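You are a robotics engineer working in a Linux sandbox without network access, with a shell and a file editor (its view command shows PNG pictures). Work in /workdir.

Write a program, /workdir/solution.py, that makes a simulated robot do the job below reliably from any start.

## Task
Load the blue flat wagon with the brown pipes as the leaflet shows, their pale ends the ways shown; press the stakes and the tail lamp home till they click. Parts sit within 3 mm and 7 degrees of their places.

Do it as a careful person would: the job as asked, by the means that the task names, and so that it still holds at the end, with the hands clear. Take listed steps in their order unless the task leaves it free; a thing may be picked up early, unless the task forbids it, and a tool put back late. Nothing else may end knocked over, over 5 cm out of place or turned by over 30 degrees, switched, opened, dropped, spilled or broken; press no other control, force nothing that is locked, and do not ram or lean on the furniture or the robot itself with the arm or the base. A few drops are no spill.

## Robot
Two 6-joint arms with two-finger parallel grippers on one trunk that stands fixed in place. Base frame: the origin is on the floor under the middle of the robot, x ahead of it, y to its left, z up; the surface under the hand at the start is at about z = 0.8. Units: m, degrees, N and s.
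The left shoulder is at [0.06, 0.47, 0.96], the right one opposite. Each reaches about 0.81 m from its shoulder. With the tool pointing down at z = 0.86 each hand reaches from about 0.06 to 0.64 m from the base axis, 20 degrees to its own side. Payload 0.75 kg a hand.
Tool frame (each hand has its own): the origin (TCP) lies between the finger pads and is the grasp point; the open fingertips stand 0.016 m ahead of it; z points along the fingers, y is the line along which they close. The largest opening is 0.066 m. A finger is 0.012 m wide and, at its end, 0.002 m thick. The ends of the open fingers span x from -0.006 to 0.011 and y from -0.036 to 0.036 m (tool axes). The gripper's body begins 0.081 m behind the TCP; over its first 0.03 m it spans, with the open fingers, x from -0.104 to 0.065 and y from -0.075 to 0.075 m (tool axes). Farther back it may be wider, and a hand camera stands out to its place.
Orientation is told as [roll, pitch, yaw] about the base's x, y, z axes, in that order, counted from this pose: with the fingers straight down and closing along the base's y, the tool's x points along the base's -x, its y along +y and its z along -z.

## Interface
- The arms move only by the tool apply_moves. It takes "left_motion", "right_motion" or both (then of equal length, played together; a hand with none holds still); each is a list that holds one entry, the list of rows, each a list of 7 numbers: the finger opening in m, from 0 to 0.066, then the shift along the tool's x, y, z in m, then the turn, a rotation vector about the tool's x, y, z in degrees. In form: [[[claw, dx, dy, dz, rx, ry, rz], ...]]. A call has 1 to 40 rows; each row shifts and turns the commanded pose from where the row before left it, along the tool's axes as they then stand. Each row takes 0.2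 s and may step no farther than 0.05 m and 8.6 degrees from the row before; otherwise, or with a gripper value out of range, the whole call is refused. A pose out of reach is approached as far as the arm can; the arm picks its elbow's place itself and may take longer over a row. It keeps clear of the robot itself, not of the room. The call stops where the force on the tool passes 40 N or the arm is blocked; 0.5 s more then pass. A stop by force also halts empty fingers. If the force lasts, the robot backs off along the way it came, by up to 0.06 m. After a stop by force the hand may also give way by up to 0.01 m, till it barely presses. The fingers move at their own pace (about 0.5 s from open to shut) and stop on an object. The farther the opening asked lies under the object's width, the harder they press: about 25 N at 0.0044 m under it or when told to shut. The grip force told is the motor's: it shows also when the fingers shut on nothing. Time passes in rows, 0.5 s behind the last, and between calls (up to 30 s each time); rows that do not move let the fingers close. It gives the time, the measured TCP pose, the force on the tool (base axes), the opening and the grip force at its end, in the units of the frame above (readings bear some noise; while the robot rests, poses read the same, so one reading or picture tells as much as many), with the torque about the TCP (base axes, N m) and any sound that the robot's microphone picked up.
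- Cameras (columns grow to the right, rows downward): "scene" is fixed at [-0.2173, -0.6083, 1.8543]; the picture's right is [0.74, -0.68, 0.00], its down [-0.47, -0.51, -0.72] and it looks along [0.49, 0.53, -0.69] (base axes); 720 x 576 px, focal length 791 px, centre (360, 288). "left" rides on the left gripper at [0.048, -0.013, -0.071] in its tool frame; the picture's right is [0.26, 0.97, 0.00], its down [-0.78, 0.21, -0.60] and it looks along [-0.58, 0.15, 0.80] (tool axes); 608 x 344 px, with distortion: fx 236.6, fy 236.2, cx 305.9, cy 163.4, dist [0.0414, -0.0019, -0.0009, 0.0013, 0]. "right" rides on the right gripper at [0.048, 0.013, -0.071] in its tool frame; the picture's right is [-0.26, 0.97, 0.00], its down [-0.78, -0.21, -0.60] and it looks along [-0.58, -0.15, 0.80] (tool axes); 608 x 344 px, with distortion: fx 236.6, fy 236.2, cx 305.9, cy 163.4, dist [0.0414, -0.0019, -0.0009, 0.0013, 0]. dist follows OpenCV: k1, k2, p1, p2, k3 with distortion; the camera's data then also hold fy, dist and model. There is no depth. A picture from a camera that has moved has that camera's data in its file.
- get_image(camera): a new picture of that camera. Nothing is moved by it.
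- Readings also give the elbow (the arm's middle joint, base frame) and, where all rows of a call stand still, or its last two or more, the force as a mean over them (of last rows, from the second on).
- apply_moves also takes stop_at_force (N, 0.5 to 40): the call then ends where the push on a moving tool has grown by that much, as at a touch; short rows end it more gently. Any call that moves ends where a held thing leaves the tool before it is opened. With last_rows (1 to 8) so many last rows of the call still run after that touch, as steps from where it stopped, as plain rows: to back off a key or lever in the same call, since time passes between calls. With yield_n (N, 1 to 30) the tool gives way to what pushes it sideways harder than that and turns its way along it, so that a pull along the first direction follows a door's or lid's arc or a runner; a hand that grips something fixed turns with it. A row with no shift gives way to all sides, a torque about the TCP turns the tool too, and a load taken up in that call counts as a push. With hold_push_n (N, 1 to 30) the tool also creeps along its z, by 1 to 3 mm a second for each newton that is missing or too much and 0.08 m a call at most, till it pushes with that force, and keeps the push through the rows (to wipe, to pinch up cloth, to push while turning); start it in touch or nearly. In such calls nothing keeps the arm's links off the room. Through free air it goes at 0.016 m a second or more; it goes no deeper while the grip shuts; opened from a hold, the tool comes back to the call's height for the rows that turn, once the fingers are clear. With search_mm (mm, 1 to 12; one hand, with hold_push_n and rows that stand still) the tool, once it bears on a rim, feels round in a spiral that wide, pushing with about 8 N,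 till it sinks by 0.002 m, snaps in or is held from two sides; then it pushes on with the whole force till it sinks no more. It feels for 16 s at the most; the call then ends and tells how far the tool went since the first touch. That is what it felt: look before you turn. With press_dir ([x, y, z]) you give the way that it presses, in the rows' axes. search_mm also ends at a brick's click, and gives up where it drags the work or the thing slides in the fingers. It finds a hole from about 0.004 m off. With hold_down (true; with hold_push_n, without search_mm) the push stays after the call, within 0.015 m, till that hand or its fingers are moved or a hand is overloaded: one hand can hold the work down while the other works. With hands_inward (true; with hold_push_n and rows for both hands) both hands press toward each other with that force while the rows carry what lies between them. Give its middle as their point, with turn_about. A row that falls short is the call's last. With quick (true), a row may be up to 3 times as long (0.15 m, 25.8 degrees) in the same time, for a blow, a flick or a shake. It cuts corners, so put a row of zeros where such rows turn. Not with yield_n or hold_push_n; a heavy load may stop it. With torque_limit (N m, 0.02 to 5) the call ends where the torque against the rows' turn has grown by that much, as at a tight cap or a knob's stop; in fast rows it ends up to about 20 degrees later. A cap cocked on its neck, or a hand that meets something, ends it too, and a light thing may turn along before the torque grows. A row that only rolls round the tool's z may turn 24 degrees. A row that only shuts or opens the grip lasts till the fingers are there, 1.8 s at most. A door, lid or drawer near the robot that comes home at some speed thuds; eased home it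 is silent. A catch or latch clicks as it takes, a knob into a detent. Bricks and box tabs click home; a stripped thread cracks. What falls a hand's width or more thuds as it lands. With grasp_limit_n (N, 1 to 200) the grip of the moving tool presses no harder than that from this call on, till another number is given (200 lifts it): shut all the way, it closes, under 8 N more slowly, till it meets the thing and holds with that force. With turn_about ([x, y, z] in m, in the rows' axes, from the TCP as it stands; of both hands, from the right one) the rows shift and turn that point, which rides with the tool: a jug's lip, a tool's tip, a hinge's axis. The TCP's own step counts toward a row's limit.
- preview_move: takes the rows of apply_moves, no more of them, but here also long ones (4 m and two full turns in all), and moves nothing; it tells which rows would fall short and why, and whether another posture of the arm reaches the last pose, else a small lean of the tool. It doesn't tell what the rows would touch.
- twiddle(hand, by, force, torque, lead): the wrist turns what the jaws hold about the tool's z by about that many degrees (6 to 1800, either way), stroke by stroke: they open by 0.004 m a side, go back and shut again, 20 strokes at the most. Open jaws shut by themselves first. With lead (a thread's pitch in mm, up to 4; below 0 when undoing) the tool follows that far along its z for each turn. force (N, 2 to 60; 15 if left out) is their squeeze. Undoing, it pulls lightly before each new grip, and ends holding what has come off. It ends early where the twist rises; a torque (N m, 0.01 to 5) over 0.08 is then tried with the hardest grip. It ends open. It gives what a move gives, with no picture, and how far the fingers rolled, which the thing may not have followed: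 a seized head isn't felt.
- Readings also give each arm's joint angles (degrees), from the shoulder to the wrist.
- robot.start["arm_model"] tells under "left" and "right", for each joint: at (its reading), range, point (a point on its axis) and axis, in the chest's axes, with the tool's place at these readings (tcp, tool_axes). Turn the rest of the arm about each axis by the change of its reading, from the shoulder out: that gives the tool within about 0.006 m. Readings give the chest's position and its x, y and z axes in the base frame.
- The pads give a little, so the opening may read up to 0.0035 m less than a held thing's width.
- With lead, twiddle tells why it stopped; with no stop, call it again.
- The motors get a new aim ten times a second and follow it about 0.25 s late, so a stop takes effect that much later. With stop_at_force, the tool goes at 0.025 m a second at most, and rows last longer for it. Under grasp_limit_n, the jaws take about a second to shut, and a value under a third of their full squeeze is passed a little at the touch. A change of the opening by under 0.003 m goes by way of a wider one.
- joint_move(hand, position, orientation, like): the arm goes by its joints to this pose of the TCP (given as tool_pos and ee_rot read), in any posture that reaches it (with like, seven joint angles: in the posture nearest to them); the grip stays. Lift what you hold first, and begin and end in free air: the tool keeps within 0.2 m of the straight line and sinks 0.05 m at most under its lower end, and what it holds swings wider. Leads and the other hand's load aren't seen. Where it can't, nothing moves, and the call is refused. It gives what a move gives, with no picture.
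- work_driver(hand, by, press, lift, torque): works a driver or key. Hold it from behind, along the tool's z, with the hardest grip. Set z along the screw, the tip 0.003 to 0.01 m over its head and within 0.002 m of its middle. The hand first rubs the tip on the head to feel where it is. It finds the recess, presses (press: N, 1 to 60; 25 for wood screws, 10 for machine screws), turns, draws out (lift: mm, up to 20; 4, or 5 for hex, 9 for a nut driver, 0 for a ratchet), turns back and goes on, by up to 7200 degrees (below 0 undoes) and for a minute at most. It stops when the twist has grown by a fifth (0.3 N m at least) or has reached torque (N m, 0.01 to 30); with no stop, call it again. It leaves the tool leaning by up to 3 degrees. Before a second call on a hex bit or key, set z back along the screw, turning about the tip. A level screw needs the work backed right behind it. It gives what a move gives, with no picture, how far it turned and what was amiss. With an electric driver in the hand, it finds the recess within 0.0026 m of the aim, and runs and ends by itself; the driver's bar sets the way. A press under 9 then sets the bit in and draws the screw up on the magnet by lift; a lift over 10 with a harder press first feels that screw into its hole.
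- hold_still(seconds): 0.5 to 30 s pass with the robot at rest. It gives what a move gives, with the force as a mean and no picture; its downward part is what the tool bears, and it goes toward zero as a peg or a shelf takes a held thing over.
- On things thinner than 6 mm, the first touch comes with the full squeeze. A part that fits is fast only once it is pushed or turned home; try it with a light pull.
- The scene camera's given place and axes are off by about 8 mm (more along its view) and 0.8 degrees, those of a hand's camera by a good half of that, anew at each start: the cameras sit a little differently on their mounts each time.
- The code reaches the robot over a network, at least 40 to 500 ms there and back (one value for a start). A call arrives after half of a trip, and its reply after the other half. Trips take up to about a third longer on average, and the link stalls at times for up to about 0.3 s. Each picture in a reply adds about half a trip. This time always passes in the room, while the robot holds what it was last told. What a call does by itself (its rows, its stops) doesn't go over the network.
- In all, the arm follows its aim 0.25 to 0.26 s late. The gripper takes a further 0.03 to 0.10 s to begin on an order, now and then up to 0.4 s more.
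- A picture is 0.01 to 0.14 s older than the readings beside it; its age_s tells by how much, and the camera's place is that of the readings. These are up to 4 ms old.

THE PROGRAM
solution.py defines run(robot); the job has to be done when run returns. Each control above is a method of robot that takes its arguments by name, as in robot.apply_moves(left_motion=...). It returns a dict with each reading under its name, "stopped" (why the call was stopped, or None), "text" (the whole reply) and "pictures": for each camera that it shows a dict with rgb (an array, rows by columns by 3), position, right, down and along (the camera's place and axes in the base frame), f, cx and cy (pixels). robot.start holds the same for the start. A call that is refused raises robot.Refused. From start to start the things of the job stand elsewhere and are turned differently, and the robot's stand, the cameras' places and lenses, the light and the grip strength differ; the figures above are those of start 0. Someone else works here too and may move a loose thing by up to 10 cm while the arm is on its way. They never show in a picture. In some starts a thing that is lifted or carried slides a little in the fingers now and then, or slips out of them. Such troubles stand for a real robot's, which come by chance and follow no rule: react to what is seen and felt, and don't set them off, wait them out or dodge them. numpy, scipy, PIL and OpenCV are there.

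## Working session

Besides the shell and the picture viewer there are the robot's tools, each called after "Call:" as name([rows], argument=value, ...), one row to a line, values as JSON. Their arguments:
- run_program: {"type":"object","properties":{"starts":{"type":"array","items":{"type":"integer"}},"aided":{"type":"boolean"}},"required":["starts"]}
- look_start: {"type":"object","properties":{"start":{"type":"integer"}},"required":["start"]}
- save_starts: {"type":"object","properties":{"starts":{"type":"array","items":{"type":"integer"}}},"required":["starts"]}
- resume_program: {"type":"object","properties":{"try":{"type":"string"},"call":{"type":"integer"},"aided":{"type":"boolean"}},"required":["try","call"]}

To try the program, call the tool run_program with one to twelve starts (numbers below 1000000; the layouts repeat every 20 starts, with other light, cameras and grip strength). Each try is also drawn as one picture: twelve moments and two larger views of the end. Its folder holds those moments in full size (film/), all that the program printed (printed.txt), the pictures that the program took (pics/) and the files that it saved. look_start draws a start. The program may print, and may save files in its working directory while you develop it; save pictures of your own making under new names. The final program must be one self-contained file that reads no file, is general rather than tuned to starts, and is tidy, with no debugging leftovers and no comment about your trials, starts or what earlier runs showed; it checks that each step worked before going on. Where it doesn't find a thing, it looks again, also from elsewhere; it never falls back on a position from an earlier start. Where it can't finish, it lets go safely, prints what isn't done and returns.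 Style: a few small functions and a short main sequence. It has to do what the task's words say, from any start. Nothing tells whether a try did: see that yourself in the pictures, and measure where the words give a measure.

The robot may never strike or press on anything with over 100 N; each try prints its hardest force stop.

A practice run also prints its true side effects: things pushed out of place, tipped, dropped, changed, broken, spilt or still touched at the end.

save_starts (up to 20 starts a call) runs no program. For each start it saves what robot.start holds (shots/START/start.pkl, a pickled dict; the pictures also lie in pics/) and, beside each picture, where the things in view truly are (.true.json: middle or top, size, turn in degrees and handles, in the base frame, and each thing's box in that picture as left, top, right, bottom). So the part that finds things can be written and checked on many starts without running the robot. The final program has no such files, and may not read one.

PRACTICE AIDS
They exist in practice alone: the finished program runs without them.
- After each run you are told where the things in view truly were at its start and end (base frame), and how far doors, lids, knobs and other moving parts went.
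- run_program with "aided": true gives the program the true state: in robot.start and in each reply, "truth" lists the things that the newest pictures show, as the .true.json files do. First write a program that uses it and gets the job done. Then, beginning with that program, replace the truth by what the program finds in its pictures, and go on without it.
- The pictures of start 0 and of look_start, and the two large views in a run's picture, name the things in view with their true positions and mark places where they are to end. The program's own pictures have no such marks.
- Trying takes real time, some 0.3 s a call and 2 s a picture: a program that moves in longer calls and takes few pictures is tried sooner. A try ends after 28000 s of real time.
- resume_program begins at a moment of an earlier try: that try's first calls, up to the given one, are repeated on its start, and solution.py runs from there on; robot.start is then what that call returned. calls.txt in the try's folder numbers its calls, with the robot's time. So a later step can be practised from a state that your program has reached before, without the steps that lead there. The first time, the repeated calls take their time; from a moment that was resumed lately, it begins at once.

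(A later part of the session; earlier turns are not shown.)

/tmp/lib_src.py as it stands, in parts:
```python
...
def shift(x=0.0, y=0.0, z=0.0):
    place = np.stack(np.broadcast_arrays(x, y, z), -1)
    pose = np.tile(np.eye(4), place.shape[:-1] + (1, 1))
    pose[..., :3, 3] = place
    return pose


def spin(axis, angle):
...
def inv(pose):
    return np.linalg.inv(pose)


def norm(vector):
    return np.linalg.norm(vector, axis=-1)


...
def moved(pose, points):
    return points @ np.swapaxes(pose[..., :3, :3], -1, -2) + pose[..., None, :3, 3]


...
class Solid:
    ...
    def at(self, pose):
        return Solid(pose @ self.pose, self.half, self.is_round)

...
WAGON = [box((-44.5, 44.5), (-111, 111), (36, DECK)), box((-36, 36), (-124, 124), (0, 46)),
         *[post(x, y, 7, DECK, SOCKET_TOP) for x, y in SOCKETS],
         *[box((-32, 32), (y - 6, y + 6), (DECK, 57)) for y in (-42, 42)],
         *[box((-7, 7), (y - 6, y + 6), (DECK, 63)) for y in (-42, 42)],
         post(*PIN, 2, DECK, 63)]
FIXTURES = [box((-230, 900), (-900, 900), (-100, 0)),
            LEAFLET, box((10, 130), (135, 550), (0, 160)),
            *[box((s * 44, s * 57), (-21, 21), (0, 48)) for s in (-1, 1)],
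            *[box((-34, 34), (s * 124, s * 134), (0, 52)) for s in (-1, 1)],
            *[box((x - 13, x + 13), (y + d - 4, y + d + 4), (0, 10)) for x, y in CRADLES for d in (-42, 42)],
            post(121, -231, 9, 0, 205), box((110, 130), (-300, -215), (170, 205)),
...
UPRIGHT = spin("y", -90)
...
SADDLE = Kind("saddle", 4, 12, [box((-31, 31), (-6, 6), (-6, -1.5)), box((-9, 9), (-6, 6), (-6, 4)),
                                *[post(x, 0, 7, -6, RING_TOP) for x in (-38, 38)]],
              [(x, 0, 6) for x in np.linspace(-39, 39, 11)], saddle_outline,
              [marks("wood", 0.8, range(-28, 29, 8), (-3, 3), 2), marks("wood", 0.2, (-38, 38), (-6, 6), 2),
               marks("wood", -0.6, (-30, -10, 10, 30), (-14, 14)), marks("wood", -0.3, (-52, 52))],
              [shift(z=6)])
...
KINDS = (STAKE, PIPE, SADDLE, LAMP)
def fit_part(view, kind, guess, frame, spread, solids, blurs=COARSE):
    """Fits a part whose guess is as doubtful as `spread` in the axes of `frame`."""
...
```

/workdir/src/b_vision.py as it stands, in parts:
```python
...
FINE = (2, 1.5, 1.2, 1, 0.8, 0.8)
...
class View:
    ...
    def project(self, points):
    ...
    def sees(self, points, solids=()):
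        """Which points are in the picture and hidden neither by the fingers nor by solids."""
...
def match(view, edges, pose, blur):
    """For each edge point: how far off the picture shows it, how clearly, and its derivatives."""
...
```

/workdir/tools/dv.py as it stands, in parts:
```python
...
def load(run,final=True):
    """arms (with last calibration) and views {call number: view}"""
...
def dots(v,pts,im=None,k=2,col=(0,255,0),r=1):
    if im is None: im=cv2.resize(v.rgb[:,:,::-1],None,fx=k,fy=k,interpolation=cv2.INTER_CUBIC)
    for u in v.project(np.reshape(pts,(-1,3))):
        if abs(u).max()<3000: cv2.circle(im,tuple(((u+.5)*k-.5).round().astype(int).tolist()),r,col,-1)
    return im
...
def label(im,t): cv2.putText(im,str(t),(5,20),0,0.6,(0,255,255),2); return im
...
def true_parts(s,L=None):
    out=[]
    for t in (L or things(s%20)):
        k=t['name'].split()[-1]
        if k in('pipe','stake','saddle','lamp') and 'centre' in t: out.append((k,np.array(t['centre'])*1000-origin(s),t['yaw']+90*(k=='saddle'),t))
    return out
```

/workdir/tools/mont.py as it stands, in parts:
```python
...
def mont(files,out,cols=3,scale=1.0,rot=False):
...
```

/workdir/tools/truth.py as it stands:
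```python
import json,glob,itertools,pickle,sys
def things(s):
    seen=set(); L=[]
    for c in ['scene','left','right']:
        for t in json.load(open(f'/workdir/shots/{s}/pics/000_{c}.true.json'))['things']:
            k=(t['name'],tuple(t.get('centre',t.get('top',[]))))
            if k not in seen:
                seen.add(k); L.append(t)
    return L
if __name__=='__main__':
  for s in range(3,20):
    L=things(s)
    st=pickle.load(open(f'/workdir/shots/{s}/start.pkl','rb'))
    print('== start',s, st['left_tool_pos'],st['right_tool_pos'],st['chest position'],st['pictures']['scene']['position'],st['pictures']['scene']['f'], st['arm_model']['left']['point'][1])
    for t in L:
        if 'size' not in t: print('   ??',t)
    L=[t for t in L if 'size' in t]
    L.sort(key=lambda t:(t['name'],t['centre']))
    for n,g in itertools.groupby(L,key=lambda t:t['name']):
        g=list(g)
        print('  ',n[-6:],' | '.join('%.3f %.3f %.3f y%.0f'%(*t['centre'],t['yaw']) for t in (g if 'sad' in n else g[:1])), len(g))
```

```bash
cd /workdir && cat src/x_dev.py src/e4.py tools/dv.py dev/d1.py; ls runs
```

```text
# ---------------------------------------------------------------- development only
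import pickle, time, traceback
NOTES = []
LOGFILE = None
CURRENT = {}
def fmt(x):
    if isinstance(x, (np.ndarray, list, tuple)) and np.asarray(x).dtype != object and np.asarray(x).dtype.kind in 'fi':
        return '[' + ' '.join('%.2f' % v for v in np.ravel(x)) + ']'
    return '%.2f' % x if isinstance(x, (float, np.floating)) else str(x)
def note(kind, *a):
    global LOGFILE
    if LOGFILE is None: LOGFILE = open('log.txt', 'w'); CURRENT['pkl'] = open('notes.pkl', 'wb')
    rb = CURRENT.get('robot')
    if kind == 'view':
        v = a[1]; v.number = rb.n
        rec = (kind, a[0], dict(rgb=v.rgb, q=v.q, width=v.width, pose=v.pose, n=rb.n, truth=rb.truth, **v.lens)); a = (a[0], v.pose[:3, 3], v.pose[:3, 2])
    else: rec = (kind, *a)
    try: pickle.dump(rec, CURRENT['pkl']); CURRENT['pkl'].flush()
    except Exception: pass
    if kind != 'mount' and (kind != 'follow' or a[-1]):
        LOGFILE.write('%d %.0f %s %s\n' % (rb.n if rb else 0, rb.t if rb else 0, kind, ' '.join(fmt(x) for x in a))); LOGFILE.flush()
class Spy:
    def __init__(self, robot):
        self.robot, self.start, self.Refused, self.n, self.t, self.truth = robot, robot.start, robot.Refused, 0, 0, robot.start.get('truth')
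        CURRENT['robot'] = self
    def __getattr__(self, name):
        def call(**k):
            r = getattr(self.robot, name)(**k); self.n += 1; self.t = r.get('time', self.t); self.truth = r.get('truth', self.truth)
            odd = {key: v for key, v in r.items() if not key.startswith(('left', 'right', 'chest')) and key not in ('text', 'pictures', 'truth', 'time') and v}
            if odd: note('reply', name, odd, [l for l in r['text'].split('\n') if not l.startswith(('left_', 'right_', 'chest', 'time', 'left joints', 'right joints'))])
            return r
        return call
def run(robot):
    robot = Spy(robot); rng = np.random.default_rng(0)
    left, right = Arm(robot, "left"), Arm(robot, "right")
    solids = FIXTURES + WAGON + [box((-160, -120), (80, 240), (0, 85)), box((-200, 110), (-320, 400), (0, 32))]
    try:
        left.take_command(); right.take_command()
        rest(right, [])
        views = calibrate(left, find_wagon(left, right), solids, 8)
        
        for p in [(-125, -70, 0), (-125, 60, 0), (-135, 200, 0), (-135, 340, 0), (80, 30, 0), (80, -80, 0), (-100, -200, 0)]:
            note("survey", p); look_at(left, p, 230, solids)
        for trial in range(2):
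            tool0 = shift(-38 + 76 * trial, 42 - 84 * trial, 140) @ spin("z", -40) @ spin("y", 180 - 40)
            if np.isnan(left.solve(tool0)[0]): continue
            travel(left, left.solve(tool0), solids)
            for i in range(8):
                goal = shift(*rng.normal(size=3) * (2, 2, 1)) @ tool0; q = left.solve(goal); errs = []
                for k in range(4):
                    if i % 2 == 0: left.follow(q[None])
                    else:
                        lag = left.soft.lag(left.side, q, 0) if k == 0 else left.q - left.aim
                        f = lag * 0 + left.soft.lag(left.side, q, -1) - left.soft.lag(left.side, q, 0)
                        left.send(q - lag + np.outer([1.3, -1.2, 1.1, -1, .9, -.8, .7, -.6, .4, 0], f))
                        note("follow", "dither", q, 0 * q, left.q, left.aim, None)
                    errs.append((left.tool() - goal)[:3, 3])
                note("settle", i % 2, *errs)
        rest(left, solids)
        views = calibrate(right, find_wagon(right, left), solids, 6)
        
        for p in [(-115, -226, 0), (25, -226, 0), (80, -100, 0), (-125, -70, 0)]:
            note("survey", p); look_at(right, p, 230, solids)
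        rest(right, solids)
    except Exception:
        print(traceback.format_exc())
    print(robot.t, robot.n)
import sys,pickle,glob,os,time
sys.path.insert(0,'/workdir/tools')
from mont import mont
src=''.join(open(f).read() for f in sorted(glob.glob('/workdir/src/[a-w]_*.py')))
def note(*a): pass
exec(compile(src,'/tmp/lib_src.py','exec')); open('/tmp/lib_src.py','w').write(src)
np.set_printoptions(suppress=True,linewidth=200,precision=2)
Wm={0:(.492,.096),1:(.492,.096),4:(.492,.096),6:(.492,.096),7:(.492,.096),12:(.492,.096),18:(.492,.096),2:(.542,.146),15:(.542,.146),3:(.442,.096),5:(.442,.096),9:(.442,.096),10:(.442,.096),16:(.442,.096),8:(.542,.196),11:(.592,.096),13:(.542,.096),14:(.442,.146),19:(.442,.146),17:(.492,.146)}
def origin(s): return np.r_[Wm[s%20],.814]*1000
def notes(run):
    out=[]; f=open(f'/workdir/runs/{run}/notes.pkl','rb')
    while True:
        try: out.append(pickle.load(f))
        except EOFError: return out
class Stub:
    def __init__(s,n): s.start=pickle.load(open(f'/workdir/shots/{n%20}/start.pkl','rb'))
def mkview(d):
    v=View(d,d['q'],d['width']); v.pose=d['pose']; v.n=d['n']; v.truth=d['truth']; return v
def load(run,final=True):
    """arms (with last calibration) and views {call number: view}"""
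    s=int(run.split('start')[1]); A={h:Arm(Stub(s),h) for h in('left','right')}; V={}; N=notes(run)
    for r in N:
        if r[0]=='calibrated': A[r[1]].errors=r[2]
        if r[0]=='mount': A[r[1]].mount=r[2]
        if r[0]=='view':
            v=mkview(r[2]); v.arm=r[1]; V[v.n]=v; v.pose0=v.pose
    for v in V.values():
        A[v.arm].locate(v)
        if not final: v.pose=v.pose0
    return A,V,N
def dots(v,pts,im=None,k=2,col=(0,255,0),r=1):
    if im is None: im=cv2.resize(v.rgb[:,:,::-1],None,fx=k,fy=k,interpolation=cv2.INTER_CUBIC)
    for u in v.project(np.reshape(pts,(-1,3))):
        if abs(u).max()<3000: cv2.circle(im,tuple(((u+.5)*k-.5).round().astype(int).tolist()),r,col,-1)
    return im
def wire(v,solids,im=None,k=2,col=(0,255,0)):
    if im is None: im=cv2.resize(v.rgb[:,:,::-1],None,fx=k,fy=k,interpolation=cv2.INTER_CUBIC)
    for s in solids:
        L=[]; t=np.linspace(-1,1,24)
        if s.is_round:
            for z in(-1,1): L.append(np.c_[np.cos(t*np.pi),np.sin(t*np.pi),t*0+z])
            for a,b in((1,0),(0,1),(-1,0),(0,-1)): L.append(np.c_[t*0+a,t*0+b,t])
        else:
            for i in range(3):
                for a in(-1,1):
                    for b in(-1,1): L.append(np.roll(np.c_[t,t*0+a,t*0+b],i,1))
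        for l in L:
            P=moved(s.pose,l*s.half); c=(P-v.pose[:3,3])@v.pose[:3,:3]; P=P[(c[:,2]>10)&(norm(c[:,:2])<2*c[:,2])]
            if len(P)>1: cv2.polylines(im,[((v.project(P)+.5)*k-.5).round().astype(np.int32)],False,col,1)
    return im
def label(im,t): cv2.putText(im,str(t),(5,20),0,0.6,(0,255,255),2); return im
from truth import things
def true_parts(s,L=None):
    out=[]
    for t in (L or things(s%20)):
        k=t['name'].split()[-1]
        if k in('pipe','stake','saddle','lamp') and 'centre' in t: out.append((k,np.array(t['centre'])*1000-origin(s),t['yaw']+90*(k=='saddle'),t))
    return out
import sys; sys.path.insert(0,'/workdir/tools')
from dv import *
out=[]
for run in sys.argv[1:]:
    s=int(run.split('start')[1]); A,V,N=load(run); TP=true_parts(s); t0=time.time()
    tint={h:board_tint([v for v in V.values() if v.arm==h]) for h in A if any(v.arm==h for v in V.values())}
    for v in list(V.values())[2:]:
        for k in KINDS:
            for f in search_parts(v,tint[v.arm],k,WAGON+FIXTURES):
                c=min([t for t in TP if t[0]==k.name],key=lambda t:norm(t[1]-f.pose[:3,3])); e=f.pose[:3,3]-c[1]
                dy=(np.degrees(np.arctan2(f.pose[1,0],f.pose[0,0]))-c[2]+90)%180-90 if k in(PIPE,SADDLE) else np.degrees(np.arccos(f.pose[2,0]))
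                out.append((run,v.n,k.name,f.pose,e,dy,f.share,f.seen,f.likeness,f.support))
    print(run,tint,time.time()-t0)
pickle.dump(out,open('/tmp/d1.pkl','wb'))
for k in KINDS:
    o=[r for r in out if r[2]==k.name]; good=np.array([norm(r[4])<6 and abs(r[5])<6 for r in o]); E=np.array([[*r[4],*r[5:]] for r in o])
    print(k.name,good.sum(),(~good).sum(),'mean',E[good,:4].mean(0),'sd',E[good,:4].std(0))
    print('  good share/seen/like',*np.percentile(E[good,4:7],[5,25,50],axis=0).T,'bad',*(np.percentile(E[~good,4:7],[50,90,100],axis=0).T if (~good).any() else []))
002_start2
003_start3
004_start19
004_start3
005_start3
006_start3
007_start0
007_start11
007_start13
007_start8
008_start0
008_start11
008_start13
008_start5
008_start8
009_start13
```

View /workdir/start0/pics/000_scene.png

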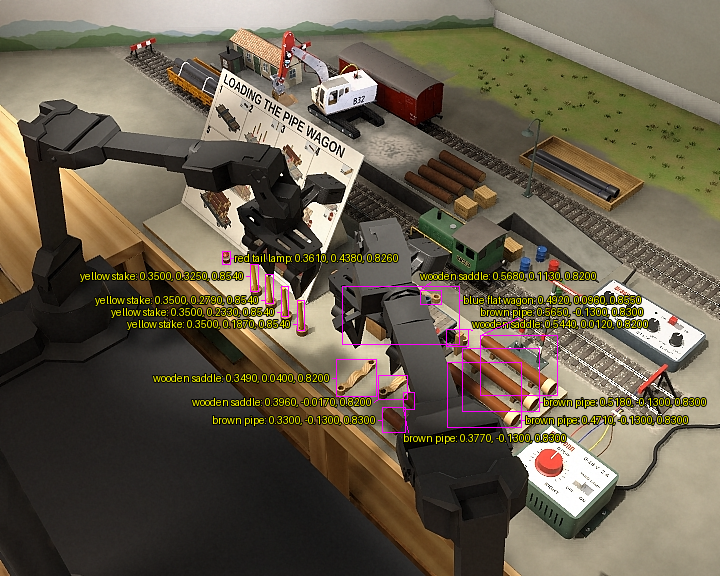

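```bash
cd /workdir && cat tools/mont.py tools/truth.py && python - <<'E'
import sys; sys.path.insert(0,'tools')
from dv import *
import json
for t in things(0): print(t['name'], {k:v for k,v in t.items() if k not in('name','box')})
A,V,N=load('008_start0')
print([(n,v.arm) for n,v in V.items()])
E
```

```text
import cv2,numpy as np,sys,glob,os
def mont(files,out,cols=3,scale=1.0,rot=False):
    ims=[]
    for f in files:
        im=cv2.imread(f) if isinstance(f,str) else f
        if rot: im=im[::-1,::-1].copy()
        im=cv2.resize(im,None,fx=scale,fy=scale,interpolation=cv2.INTER_CUBIC)
        if isinstance(f,str): cv2.putText(im,os.path.basename(f)[:-4],(5,20),0,0.6,(0,255,255),2)
        ims.append(im)
    h=max(i.shape[0] for i in ims); w=max(i.shape[1] for i in ims)
    ims=[cv2.copyMakeBorder(i,0,h-i.shape[0],0,w-i.shape[1],0) for i in ims]
    while len(ims)%cols: ims.append(np.zeros_like(ims[0]))
    cv2.imwrite(out,np.vstack([np.hstack(ims[i:i+cols]) for i in range(0,len(ims),cols)]))
if __name__=='__main__':
    mont(sys.argv[3:],'/tmp/a.png',int(sys.argv[1]),float(sys.argv[2]))
import json,glob,itertools,pickle,sys
def things(s):
    seen=set(); L=[]
    for c in ['scene','left','right']:
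        for t in json.load(open(f'/workdir/shots/{s}/pics/000_{c}.true.json'))['things']:
            k=(t['name'],tuple(t.get('centre',t.get('top',[]))))
            if k not in seen:
                seen.add(k); L.append(t)
    return L
if __name__=='__main__':
  for s in range(3,20):
    L=things(s)
    st=pickle.load(open(f'/workdir/shots/{s}/start.pkl','rb'))
    print('== start',s, st['left_tool_pos'],st['right_tool_pos'],st['chest position'],st['pictures']['scene']['position'],st['pictures']['scene']['f'], st['arm_model']['left']['point'][1])
    for t in L:
        if 'size' not in t: print('   ??',t)
    L=[t for t in L if 'size' in t]
    L.sort(key=lambda t:(t['name'],t['centre']))
    for n,g in itertools.groupby(L,key=lambda t:t['name']):
        g=list(g)
        print('  ',n[-6:],' | '.join('%.3f %.3f %.3f y%.0f'%(*t['centre'],t['yaw']) for t in (g if 'sad' in n else g[:1])), len(g))
brown pipe {'centre': [0.33, -0.13, 0.83], 'size': [0.15, 0.025, 0.026], 'yaw': -90.0, 'tilt': 0, 'foot_top_z': [0.817, 0.843]}
brown pipe {'centre': [0.377, -0.13, 0.83], 'size': [0.15, 0.025, 0.026], 'yaw': -90.0, 'tilt': 0, 'foot_top_z': [0.817, 0.843]}
wooden saddle {'centre': [0.568, 0.113, 0.82], 'size': [0.014, 0.09, 0.012], 'yaw': 28.0, 'tilt': 0, 'foot_top_z': [0.814, 0.826]}
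wooden saddle {'centre': [0.349, 0.04, 0.82], 'size': [0.014, 0.09, 0.012], 'yaw': -85.0, 'tilt': 0, 'foot_top_z': [0.814, 0.826]}
brown pipe {'centre': [0.424, -0.13, 0.83], 'size': [0.15, 0.025, 0.026], 'yaw': -90.0, 'tilt': 0, 'foot_top_z': [0.817, 0.843]}
brown pipe {'centre': [0.471, -0.13, 0.83], 'size': [0.15, 0.025, 0.026], 'yaw': -90.0, 'tilt': 0, 'foot_top_z': [0.817, 0.843]}
wooden saddle {'centre': [0.544, 0.012, 0.82], 'size': [0.014, 0.09, 0.012], 'yaw': 2.0, 'tilt': 0, 'foot_top_z': [0.814, 0.826]}
wooden saddle {'centre': [0.396, -0.017, 0.82], 'size': [0.014, 0.09, 0.012], 'yaw': 89.0, 'tilt': 0, 'foot_top_z': [0.814, 0.826]}
brown pipe {'centre': [0.518, -0.13, 0.83], 'size': [0.15, 0.025, 0.026], 'yaw': -90.0, 'tilt': 0, 'foot_top_z': [0.817, 0.843]}
brown pipe {'centre': [0.565, -0.13, 0.83], 'size': [0.15, 0.025, 0.026], 'yaw': -90.0, 'tilt': 0, 'foot_top_z': [0.817, 0.843]}
yellow stake {'centre': [0.35, 0.325, 0.854], 'size': [0.008, 0.008, 0.08], 'yaw': -90.0, 'tilt': 0, 'foot_top_z': [0.814, 0.894]}
yellow stake {'centre': [0.35, 0.279, 0.854], 'size': [0.008, 0.008, 0.08], 'yaw': -90.0, 'tilt': 0, 'foot_top_z': [0.814, 0.894]}
yellow stake {'centre': [0.35, 0.233, 0.854], 'size': [0.008, 0.008, 0.08], 'yaw': -90.0, 'tilt': 0, 'foot_top_z': [0.814, 0.894]}
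yellow stake {'centre': [0.35, 0.187, 0.854], 'size': [0.008, 0.008, 0.08], 'yaw': -90.0, 'tilt': 0, 'foot_top_z': [0.814, 0.894]}
red tail lamp {'centre': [0.361, 0.438, 0.826], 'size': [0.014, 0.014, 0.024], 'yaw': 168.0, 'tilt': 0, 'foot_top_z': [0.814, 0.838]}
blue flat wagon {'centre': [0.492, 0.096, 0.855], 'size': [0.257, 0.09, 0.044], 'yaw': -90.0, 'tilt': 0, 'foot_top_z': [0.833, 0.877]}
[(4, 'left'), (6, 'left'), (8, 'left'), (10, 'left'), (12, 'left'), (15, 'left'), (17, 'left'), (19, 'left'), (21, 'left'), (23, 'left'), (25, 'left'), (27, 'left'), (29, 'left'), (31, 'left'), (33, 'left'), (35, 'left'), (37, 'left'), (105, 'right'), (107, 'right'), (109, 'right'), (111, 'right'), (113, 'right'), (116, 'right'), (118, 'right'), (121, 'right'), (123, 'right'), (125, 'right'), (127, 'right'), (129, 'right')]
```

```bash
cd /workdir && cat > dev/d2.py <<'E'
import sys; sys.path.insert(0,'/workdir/tools')
from dv import *
KN={k.name:k for k in KINDS}
def true_pose(name,c,yaw):
    if name in('stake','lamp'): return shift(*c)@UPRIGHT
    return shift(*c)@spin('z',yaw)
def crop(v,pose,k,half,zoom,over=True):
    u=v.project(pose[:3,3]); im=cv2.resize(v.rgb[:,:,::-1],None,fx=zoom,fy=zoom,interpolation=cv2.INTER_CUBIC)
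    if over:
        e=k.outline((inv(pose)@v.pose)[:3,3]); P=moved(pose,e[:,:3]); P=P[v.sees(P,[s.at(pose) for s in k.solids])]
        dots(v,P,im,zoom,r=0)
    im=cv2.copyMakeBorder(im,*[half*zoom]*4,0); x,y=(u*zoom).astype(int)
    return im[y:y+2*half*zoom,x:x+2*half*zoom]
if __name__=='__main__':
    A,V,N=load('008_start0')
    mont([label(cv2.resize(V[n].rgb[:,:,::-1],None,fx=1,fy=1),n) for n in (25,27,29,31,33,37,123,125,127)],'/tmp/a.png',3)
E
python dev/d2.py
```

```text
(no output)
```

View /tmp/a.png

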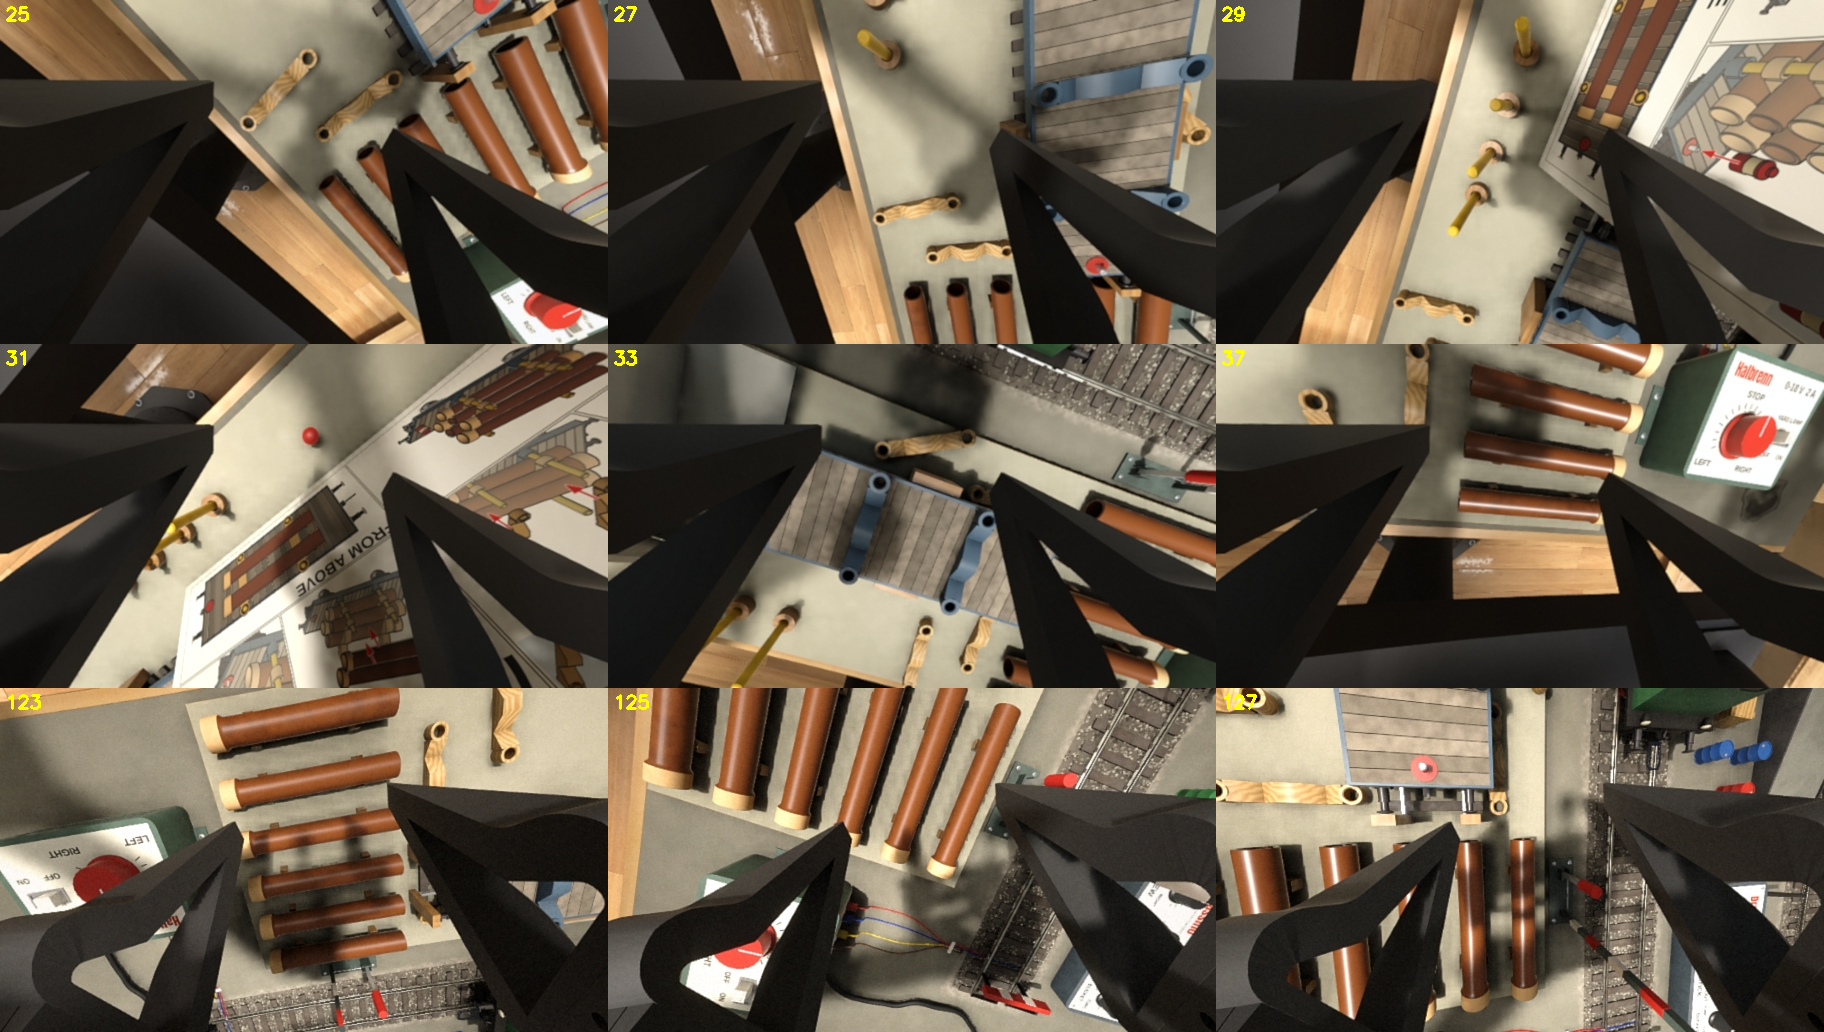

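```bash
cd /workdir && cat > dev/d3.py <<'E'
import sys; sys.path.insert(0,'/workdir/tools'); sys.path.insert(0,'/workdir/dev')
from d2 import *
A,V,N=load('008_start0'); TP=true_parts(0)
ims=[]
def add(n,name,i,half,zoom):
    t=[t for t in TP if t[0]==name]; t.sort(key=lambda t:(round(t[1][0]),t[1][1])); t=t[i]
    ims.append(label(crop(V[n],true_pose(name,t[1],t[2]),KN[name],half,zoom),f'{n} {name}'))
add(123,'pipe',1,110,2); add(125,'pipe',3,110,2); add(25,'pipe',4,110,2); add(37,'pipe',1,110,2)
add(29,'stake',0,44,5); add(29,'stake',3,44,5); add(27,'stake',0,44,5); add(31,'lamp',0,22,10)
mont(ims,'/tmp/a.png',4)
E
python dev/d3.py
```

```text
(no output)
```

View /tmp/a.png

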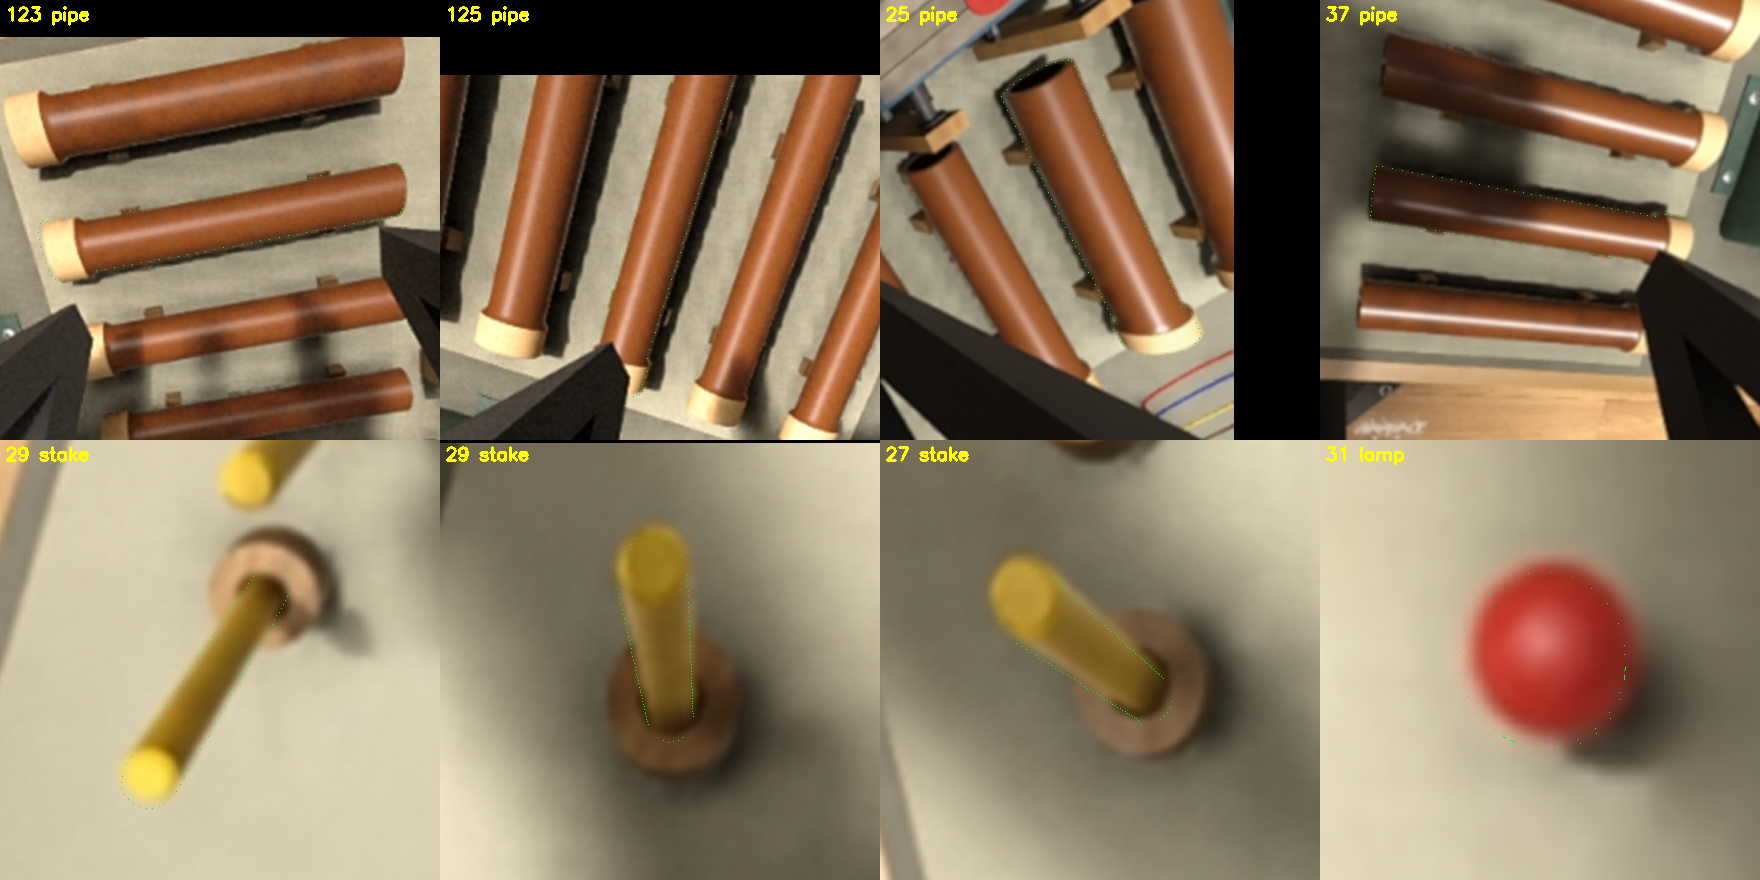

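```bash
cd /workdir && python - <<'E'
import sys; sys.path.insert(0,'tools')
from dv import *
out=pickle.load(open('/tmp/d1.pkl','rb'))
for k in ('pipe','stake','lamp'):
    o=[r for r in out if r[2]==k and not(norm(r[4])<6 and abs(r[5])<6) and r[0]=='008_start0']
    print(k,len(o))
    for r in o[:22]: print(r[1],r[3][:3,3].round(0),r[4].round(0),'%.0f share %.2f seen %.2f like %.2f'%r[5:9])
E
```

```text
pipe 54
15 [-118. -183.   10.] [-3. 43. -6.] -0 share 0.46 seen 0.53 like 0.62
15 [-172. -182.   16.] [-10.  44.  -0.] 16 share 0.08 seen 0.68 like 0.30
17 [ -66. -236.   10.] [  2. -10.  -6.] 0 share 0.71 seen 0.82 like 0.79
17 [ -17. -226.    8.] [ 4.  0. -8.] -0 share 0.66 seen 0.79 like 0.82
17 [  30. -222.    9.] [ 4.  4. -7.] -0 share 0.71 seen 0.71 like 0.93
17 [  76. -211.   13.] [ 3. 15. -3.] -2 share 0.61 seen 0.90 like 0.95
21 [  35. -160.    8.] [ 9. 66. -8.] 1 share 0.51 seen 0.33 like 0.44
21 [ -34. -185.   13.] [-13.  41.  -3.] -69 share 0.18 seen 0.76 like 0.18
21 [ -59. -171.   14.] [ 9. 55. -2.] -78 share 0.10 seen 0.80 like 0.49
23 [ -21. -210.   15.] [ 0. 16. -1.] -0 share 0.70 seen 0.54 like 0.83
23 [  26. -207.   16.] [-0. 19. -0.] -1 share 0.70 seen 0.68 like 0.78
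25 [  33. -232.    7.] [ 7. -6. -9.] -2 share 0.67 seen 0.74 like 0.96
25 [-163. -221.    7.] [-1.  5. -9.] 0 share 0.62 seen 0.73 like 0.96
25 [ -15. -192.    5.] [  6.  34. -11.] 0 share 0.59 seen 0.60 like 0.59
25 [  80. -216.   11.] [ 7. 10. -5.] -3 share 0.73 seen 0.32 like 0.57
33 [  84. -223.   18.] [11.  3.  2.] 10 share 0.26 seen 0.39 like 0.40
35 [-162. -227.   18.] [ 0. -1.  2.] -8 share 0.64 seen 0.49 like 0.27
35 [-123. -213.    6.] [ -8.  13. -10.] 1 share 0.61 seen 0.72 like 0.88
35 [ -58. -224.   15.] [10.  2. -1.] -54 share 0.10 seen 0.53 like 0.39
35 [ -53. -179.   13.] [15. 47. -3.] -66 share 0.07 seen 0.75 like 0.17
35 [ -75. -207.    4.] [ -7.  19. -12.] -0 share 0.52 seen 0.60 like 0.73
37 [-116. -218.    6.] [ -1.   8. -10.] 0 share 0.60 seen 0.70 like 1.00
stake 40
8 [-143.  184.   40.] [-1.  1. -0.] 10 share 0.75 seen 0.98 like 0.86
8 [-148.  143.   40.] [-6.  6. -0.] 1 share 0.69 seen 0.76 like 0.76
8 [-163.  158.    4.] [-21.  21. -36.] 91 share 0.51 seen 0.75 like 0.71
10 [-146.  143.   40.] [-4.  6. -0.] 4 share 0.68 seen 0.98 like 0.96
10 [-142.   92.   40.] [-0.  1. -0.] 10 share 0.75 seen 0.98 like 0.98
10 [-137.   88.   40.] [ 5. -3. -0.] 1 share 0.61 seen 0.98 like 0.88
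10 [-176.  121.    4.] [-34. -16. -36.] 90 share 0.51 seen 1.00 like 0.98
10 [-169.  226.    4.] [-27.  -3. -36.] 86 share 0.71 seen 1.00 like 0.99
10 [-172.  174.    3.] [-30.  -9. -37.] 90 share 0.61 seen 1.00 like 0.98
10 [-156.  256.    4.] [-14.  27. -36.] 91 share 0.48 seen 0.77 like 0.77
12 [-150.  197.    4.] [ -8.  14. -36.] 90 share 0.25 seen 0.79 like 0.70
17 [-152.  166.    4.] [-10. -17. -36.] 90 share 0.32 seen 1.00 like 0.58
21 [-142.  129.   40.] [-0. -8. -0.] 6 share 0.42 seen 1.00 like 0.50
21 [-145.   83.   41.] [-3. -8.  1.] 3 share 0.38 seen 1.00 like 0.47
21 [-142.  125.   41.] [ -0. -12.   1.] 7 share 0.42 seen 1.00 like 0.50
21 [-144.  155.   40.] [-2. 18.  0.] 7 share 0.49 seen 0.97 like 0.49
21 [-137.  123.    4.] [  5. -14. -36.] 87 share 0.50 seen 0.95 like 0.88
21 [-135.  170.    4.] [  7. -13. -36.] 88 share 0.34 seen 0.99 like 0.78
21 [-136.  231.    5.] [  6.   2. -35.] 91 share 0.41 seen 0.99 like 0.69
29 [-151.   52.    4.] [ -9. -39. -36.] 90 share 0.45 seen 1.00 like 0.84
29 [-144.  109.    4.] [ -2.  18. -36.] 91 share 0.23 seen 1.00 like 0.39
31 [-141.  237.   40.] [ 1.  8. -0.] 1 share 0.56 seen 0.89 like 0.52
lamp 8
19 [-114. -148.   12.] [  17. -490.   -0.] 0 share 0.34 seen 0.84 like 0.51
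19 [  72. -148.   12.] [ 203. -490.    0.] 0 share 0.32 seen 0.82 like 0.50
19 [ -67. -148.   12.] [  64. -490.    0.] 0 share 0.33 seen 0.84 like 0.45
21 [152. -23.  12.] [ 283. -365.    0.] 1 share 0.30 seen 0.77 like 0.72
23 [-117. -162.   13.] [  14. -504.    1.] 2 share 0.36 seen 0.66 like -0.00
23 [-118. -165.    7.] [  13. -507.   -5.] 90 share 0.39 seen 0.68 like 0.38
31 [-131.  339.    7.] [-0. -3. -5.] 92 share 0.22 seen 0.84 like 0.86
121 [157.  53.  12.] [ 288. -289.    0.] 2 share 0.38 seen 0.53 like 0.75
```

```bash
cd /workdir && cat > dev/d4.py <<'E'
import sys; sys.path.insert(0,'/workdir/tools'); sys.path.insert(0,'/workdir/dev')
from d2 import *
R={}
for run in ('008_start0','008_start8','008_start11'):
    s=int(run.split('start')[1]); A,V,N=load(run); TP=true_parts(s)
    for v in list(V.values())[3:]:
        for name,c,yaw,t in TP:
            k=KN[name]; pose=true_pose(name,c,yaw)
            if norm(v.pose[:3,3]-c)>260: continue
            f=fit_part(v,k,pose,shift(*c),(2,2,0.2,0.2,0.2,1),WAGON+FIXTURES,FINE)
            if f.seen<0.5 or f.share<0.4: continue
            e=k.outline((inv(f.pose)@v.pose)[:3,3]); ok=v.sees(moved(f.pose,e[:,:3]),WAGON+FIXTURES+[x.at(f.pose) for x in k.solids]); e=e[ok]
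            err,w,J=match(v,e,f.pose,1.5); mm=err/norm(J[:,:3])
            for ee,m,ww in zip(e,mm,w):
                if name=='saddle': key=(name,'side' if abs(ee[0])<31 and abs(ee[1])==6 else 'hole' if ee[9]<0 else 'rim', int(abs(ee[0])//8)*8 if abs(ee[0])<31 else 0)
                else: key=(name,'side' if abs(ee[3])>.9 else 'end',int(ee[0]//(40 if name!='lamp' else 12)) if abs(ee[3])>.9 and ee[0]<61 else int(ee[0]>0)*99)
                R.setdefault(key,[]).append((m,ww))
            R.setdefault((name,'shift'),[]).append(f.pose[:3,3]-c)
for k in sorted(R,key=str):
    a=np.array(R[k])
    if k[1]=='shift': print(k,len(a),a.mean(0),a.std(0))
    else: print(k,len(a),'inward %.2f sd %.2f w %.2f'%(np.average(a[:,0],weights=a[:,1]),a[a[:,1]>.4,0].std(),a[:,1].mean()))
E
python dev/d4.py
```

```text
('lamp', 'end', 0) 37 inward 0.68 sd 0.65 w 0.58
('lamp', 'end', 99) 72 inward 0.41 sd 0.29 w 0.75
('lamp', 'shift') 3 [ 0.14  1.33 -0.04] [1.5  0.18 0.01]
('lamp', 'side', -1) 24 inward 0.60 sd 0.51 w 0.74
('lamp', 'side', 0) 18 inward -0.02 sd 0.28 w 0.76
('pipe', 'end', 0) 277 inward 0.19 sd 0.53 w 0.72
('pipe', 'end', 99) 304 inward 0.25 sd 0.50 w 0.62
('pipe', 'shift') 36 [ 0.29  0.72 -0.12] [0.47 0.69 0.07]
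('pipe', 'side', -1) 618 inward 0.59 sd 0.34 w 0.74
('pipe', 'side', -2) 479 inward 0.52 sd 0.45 w 0.74
('pipe', 'side', 0) 679 inward 0.50 sd 0.42 w 0.74
('pipe', 'side', 1) 329 inward 0.43 sd 0.40 w 0.75
('pipe', 'side', 99) 229 inward 0.04 sd 0.60 w 0.67
('saddle', 'hole', 0) 1454 inward 0.62 sd 0.51 w 0.71
('saddle', 'rim', 0) 1016 inward -0.79 sd 0.50 w 0.59
('saddle', 'shift') 34 [-0.17  1.03  0.07] [1.01 0.65 0.04]
('saddle', 'side', 0) 396 inward -0.99 sd 0.55 w 0.59
('saddle', 'side', 16) 378 inward -0.84 sd 0.68 w 0.61
('saddle', 'side', 24) 378 inward -1.04 sd 0.59 w 0.60
('saddle', 'side', 8) 392 inward -0.86 sd 0.69 w 0.61
('stake', 'end', 0) 128 inward 0.30 sd 0.59 w 0.57
('stake', 'end', 99) 202 inward 0.11 sd 0.36 w 0.66
('stake', 'shift') 20 [-0.9   0.84 -0.03] [1.66 1.87 0.03]
('stake', 'side', -1) 741 inward 0.20 sd 0.68 w 0.66
('stake', 'side', 0) 709 inward 0.53 sd 0.42 w 0.67
```

```bash
cd /workdir && cat > dev/d3.py <<'E'
import sys; sys.path.insert(0,'/workdir/tools'); sys.path.insert(0,'/workdir/dev')
from d2 import *
C=[]
for run in ('008_start0','008_start8','008_start11','008_start13'):
    s=int(run.split('start')[1]); A,V,N=load(run); TP=true_parts(s)
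    for v in list(V.values())[3:]:
        for name,c,yaw,t in TP:
            if name!='saddle': continue
            k=KN[name]; pose=true_pose(name,c,yaw); size=norm(np.diff(v.project(moved(pose,np.array([(-45,0,0),(45,0,0)]))),axis=0))[0]
            if size<110: continue
            f=fit_part(v,k,pose,shift(*c),(2,2,0.2,0.2,0.2,1),WAGON+FIXTURES,FINE)
            if v.sees(moved(pose,k.balls[:,:3]),WAGON).all(): C.append((size,v,f.pose,run))
C.sort(key=lambda c:-c[0]); print([int(c[0]) for c in C])
mont([label(crop(c[1],c[2],SADDLE,72,4),f'{c[3]} {c[1].n}') for c in C[:6]],'/tmp/a.png',3)
E
python dev/d3.py
```

```text
[171, 160, 136, 134, 131, 128, 127, 114, 113]
```

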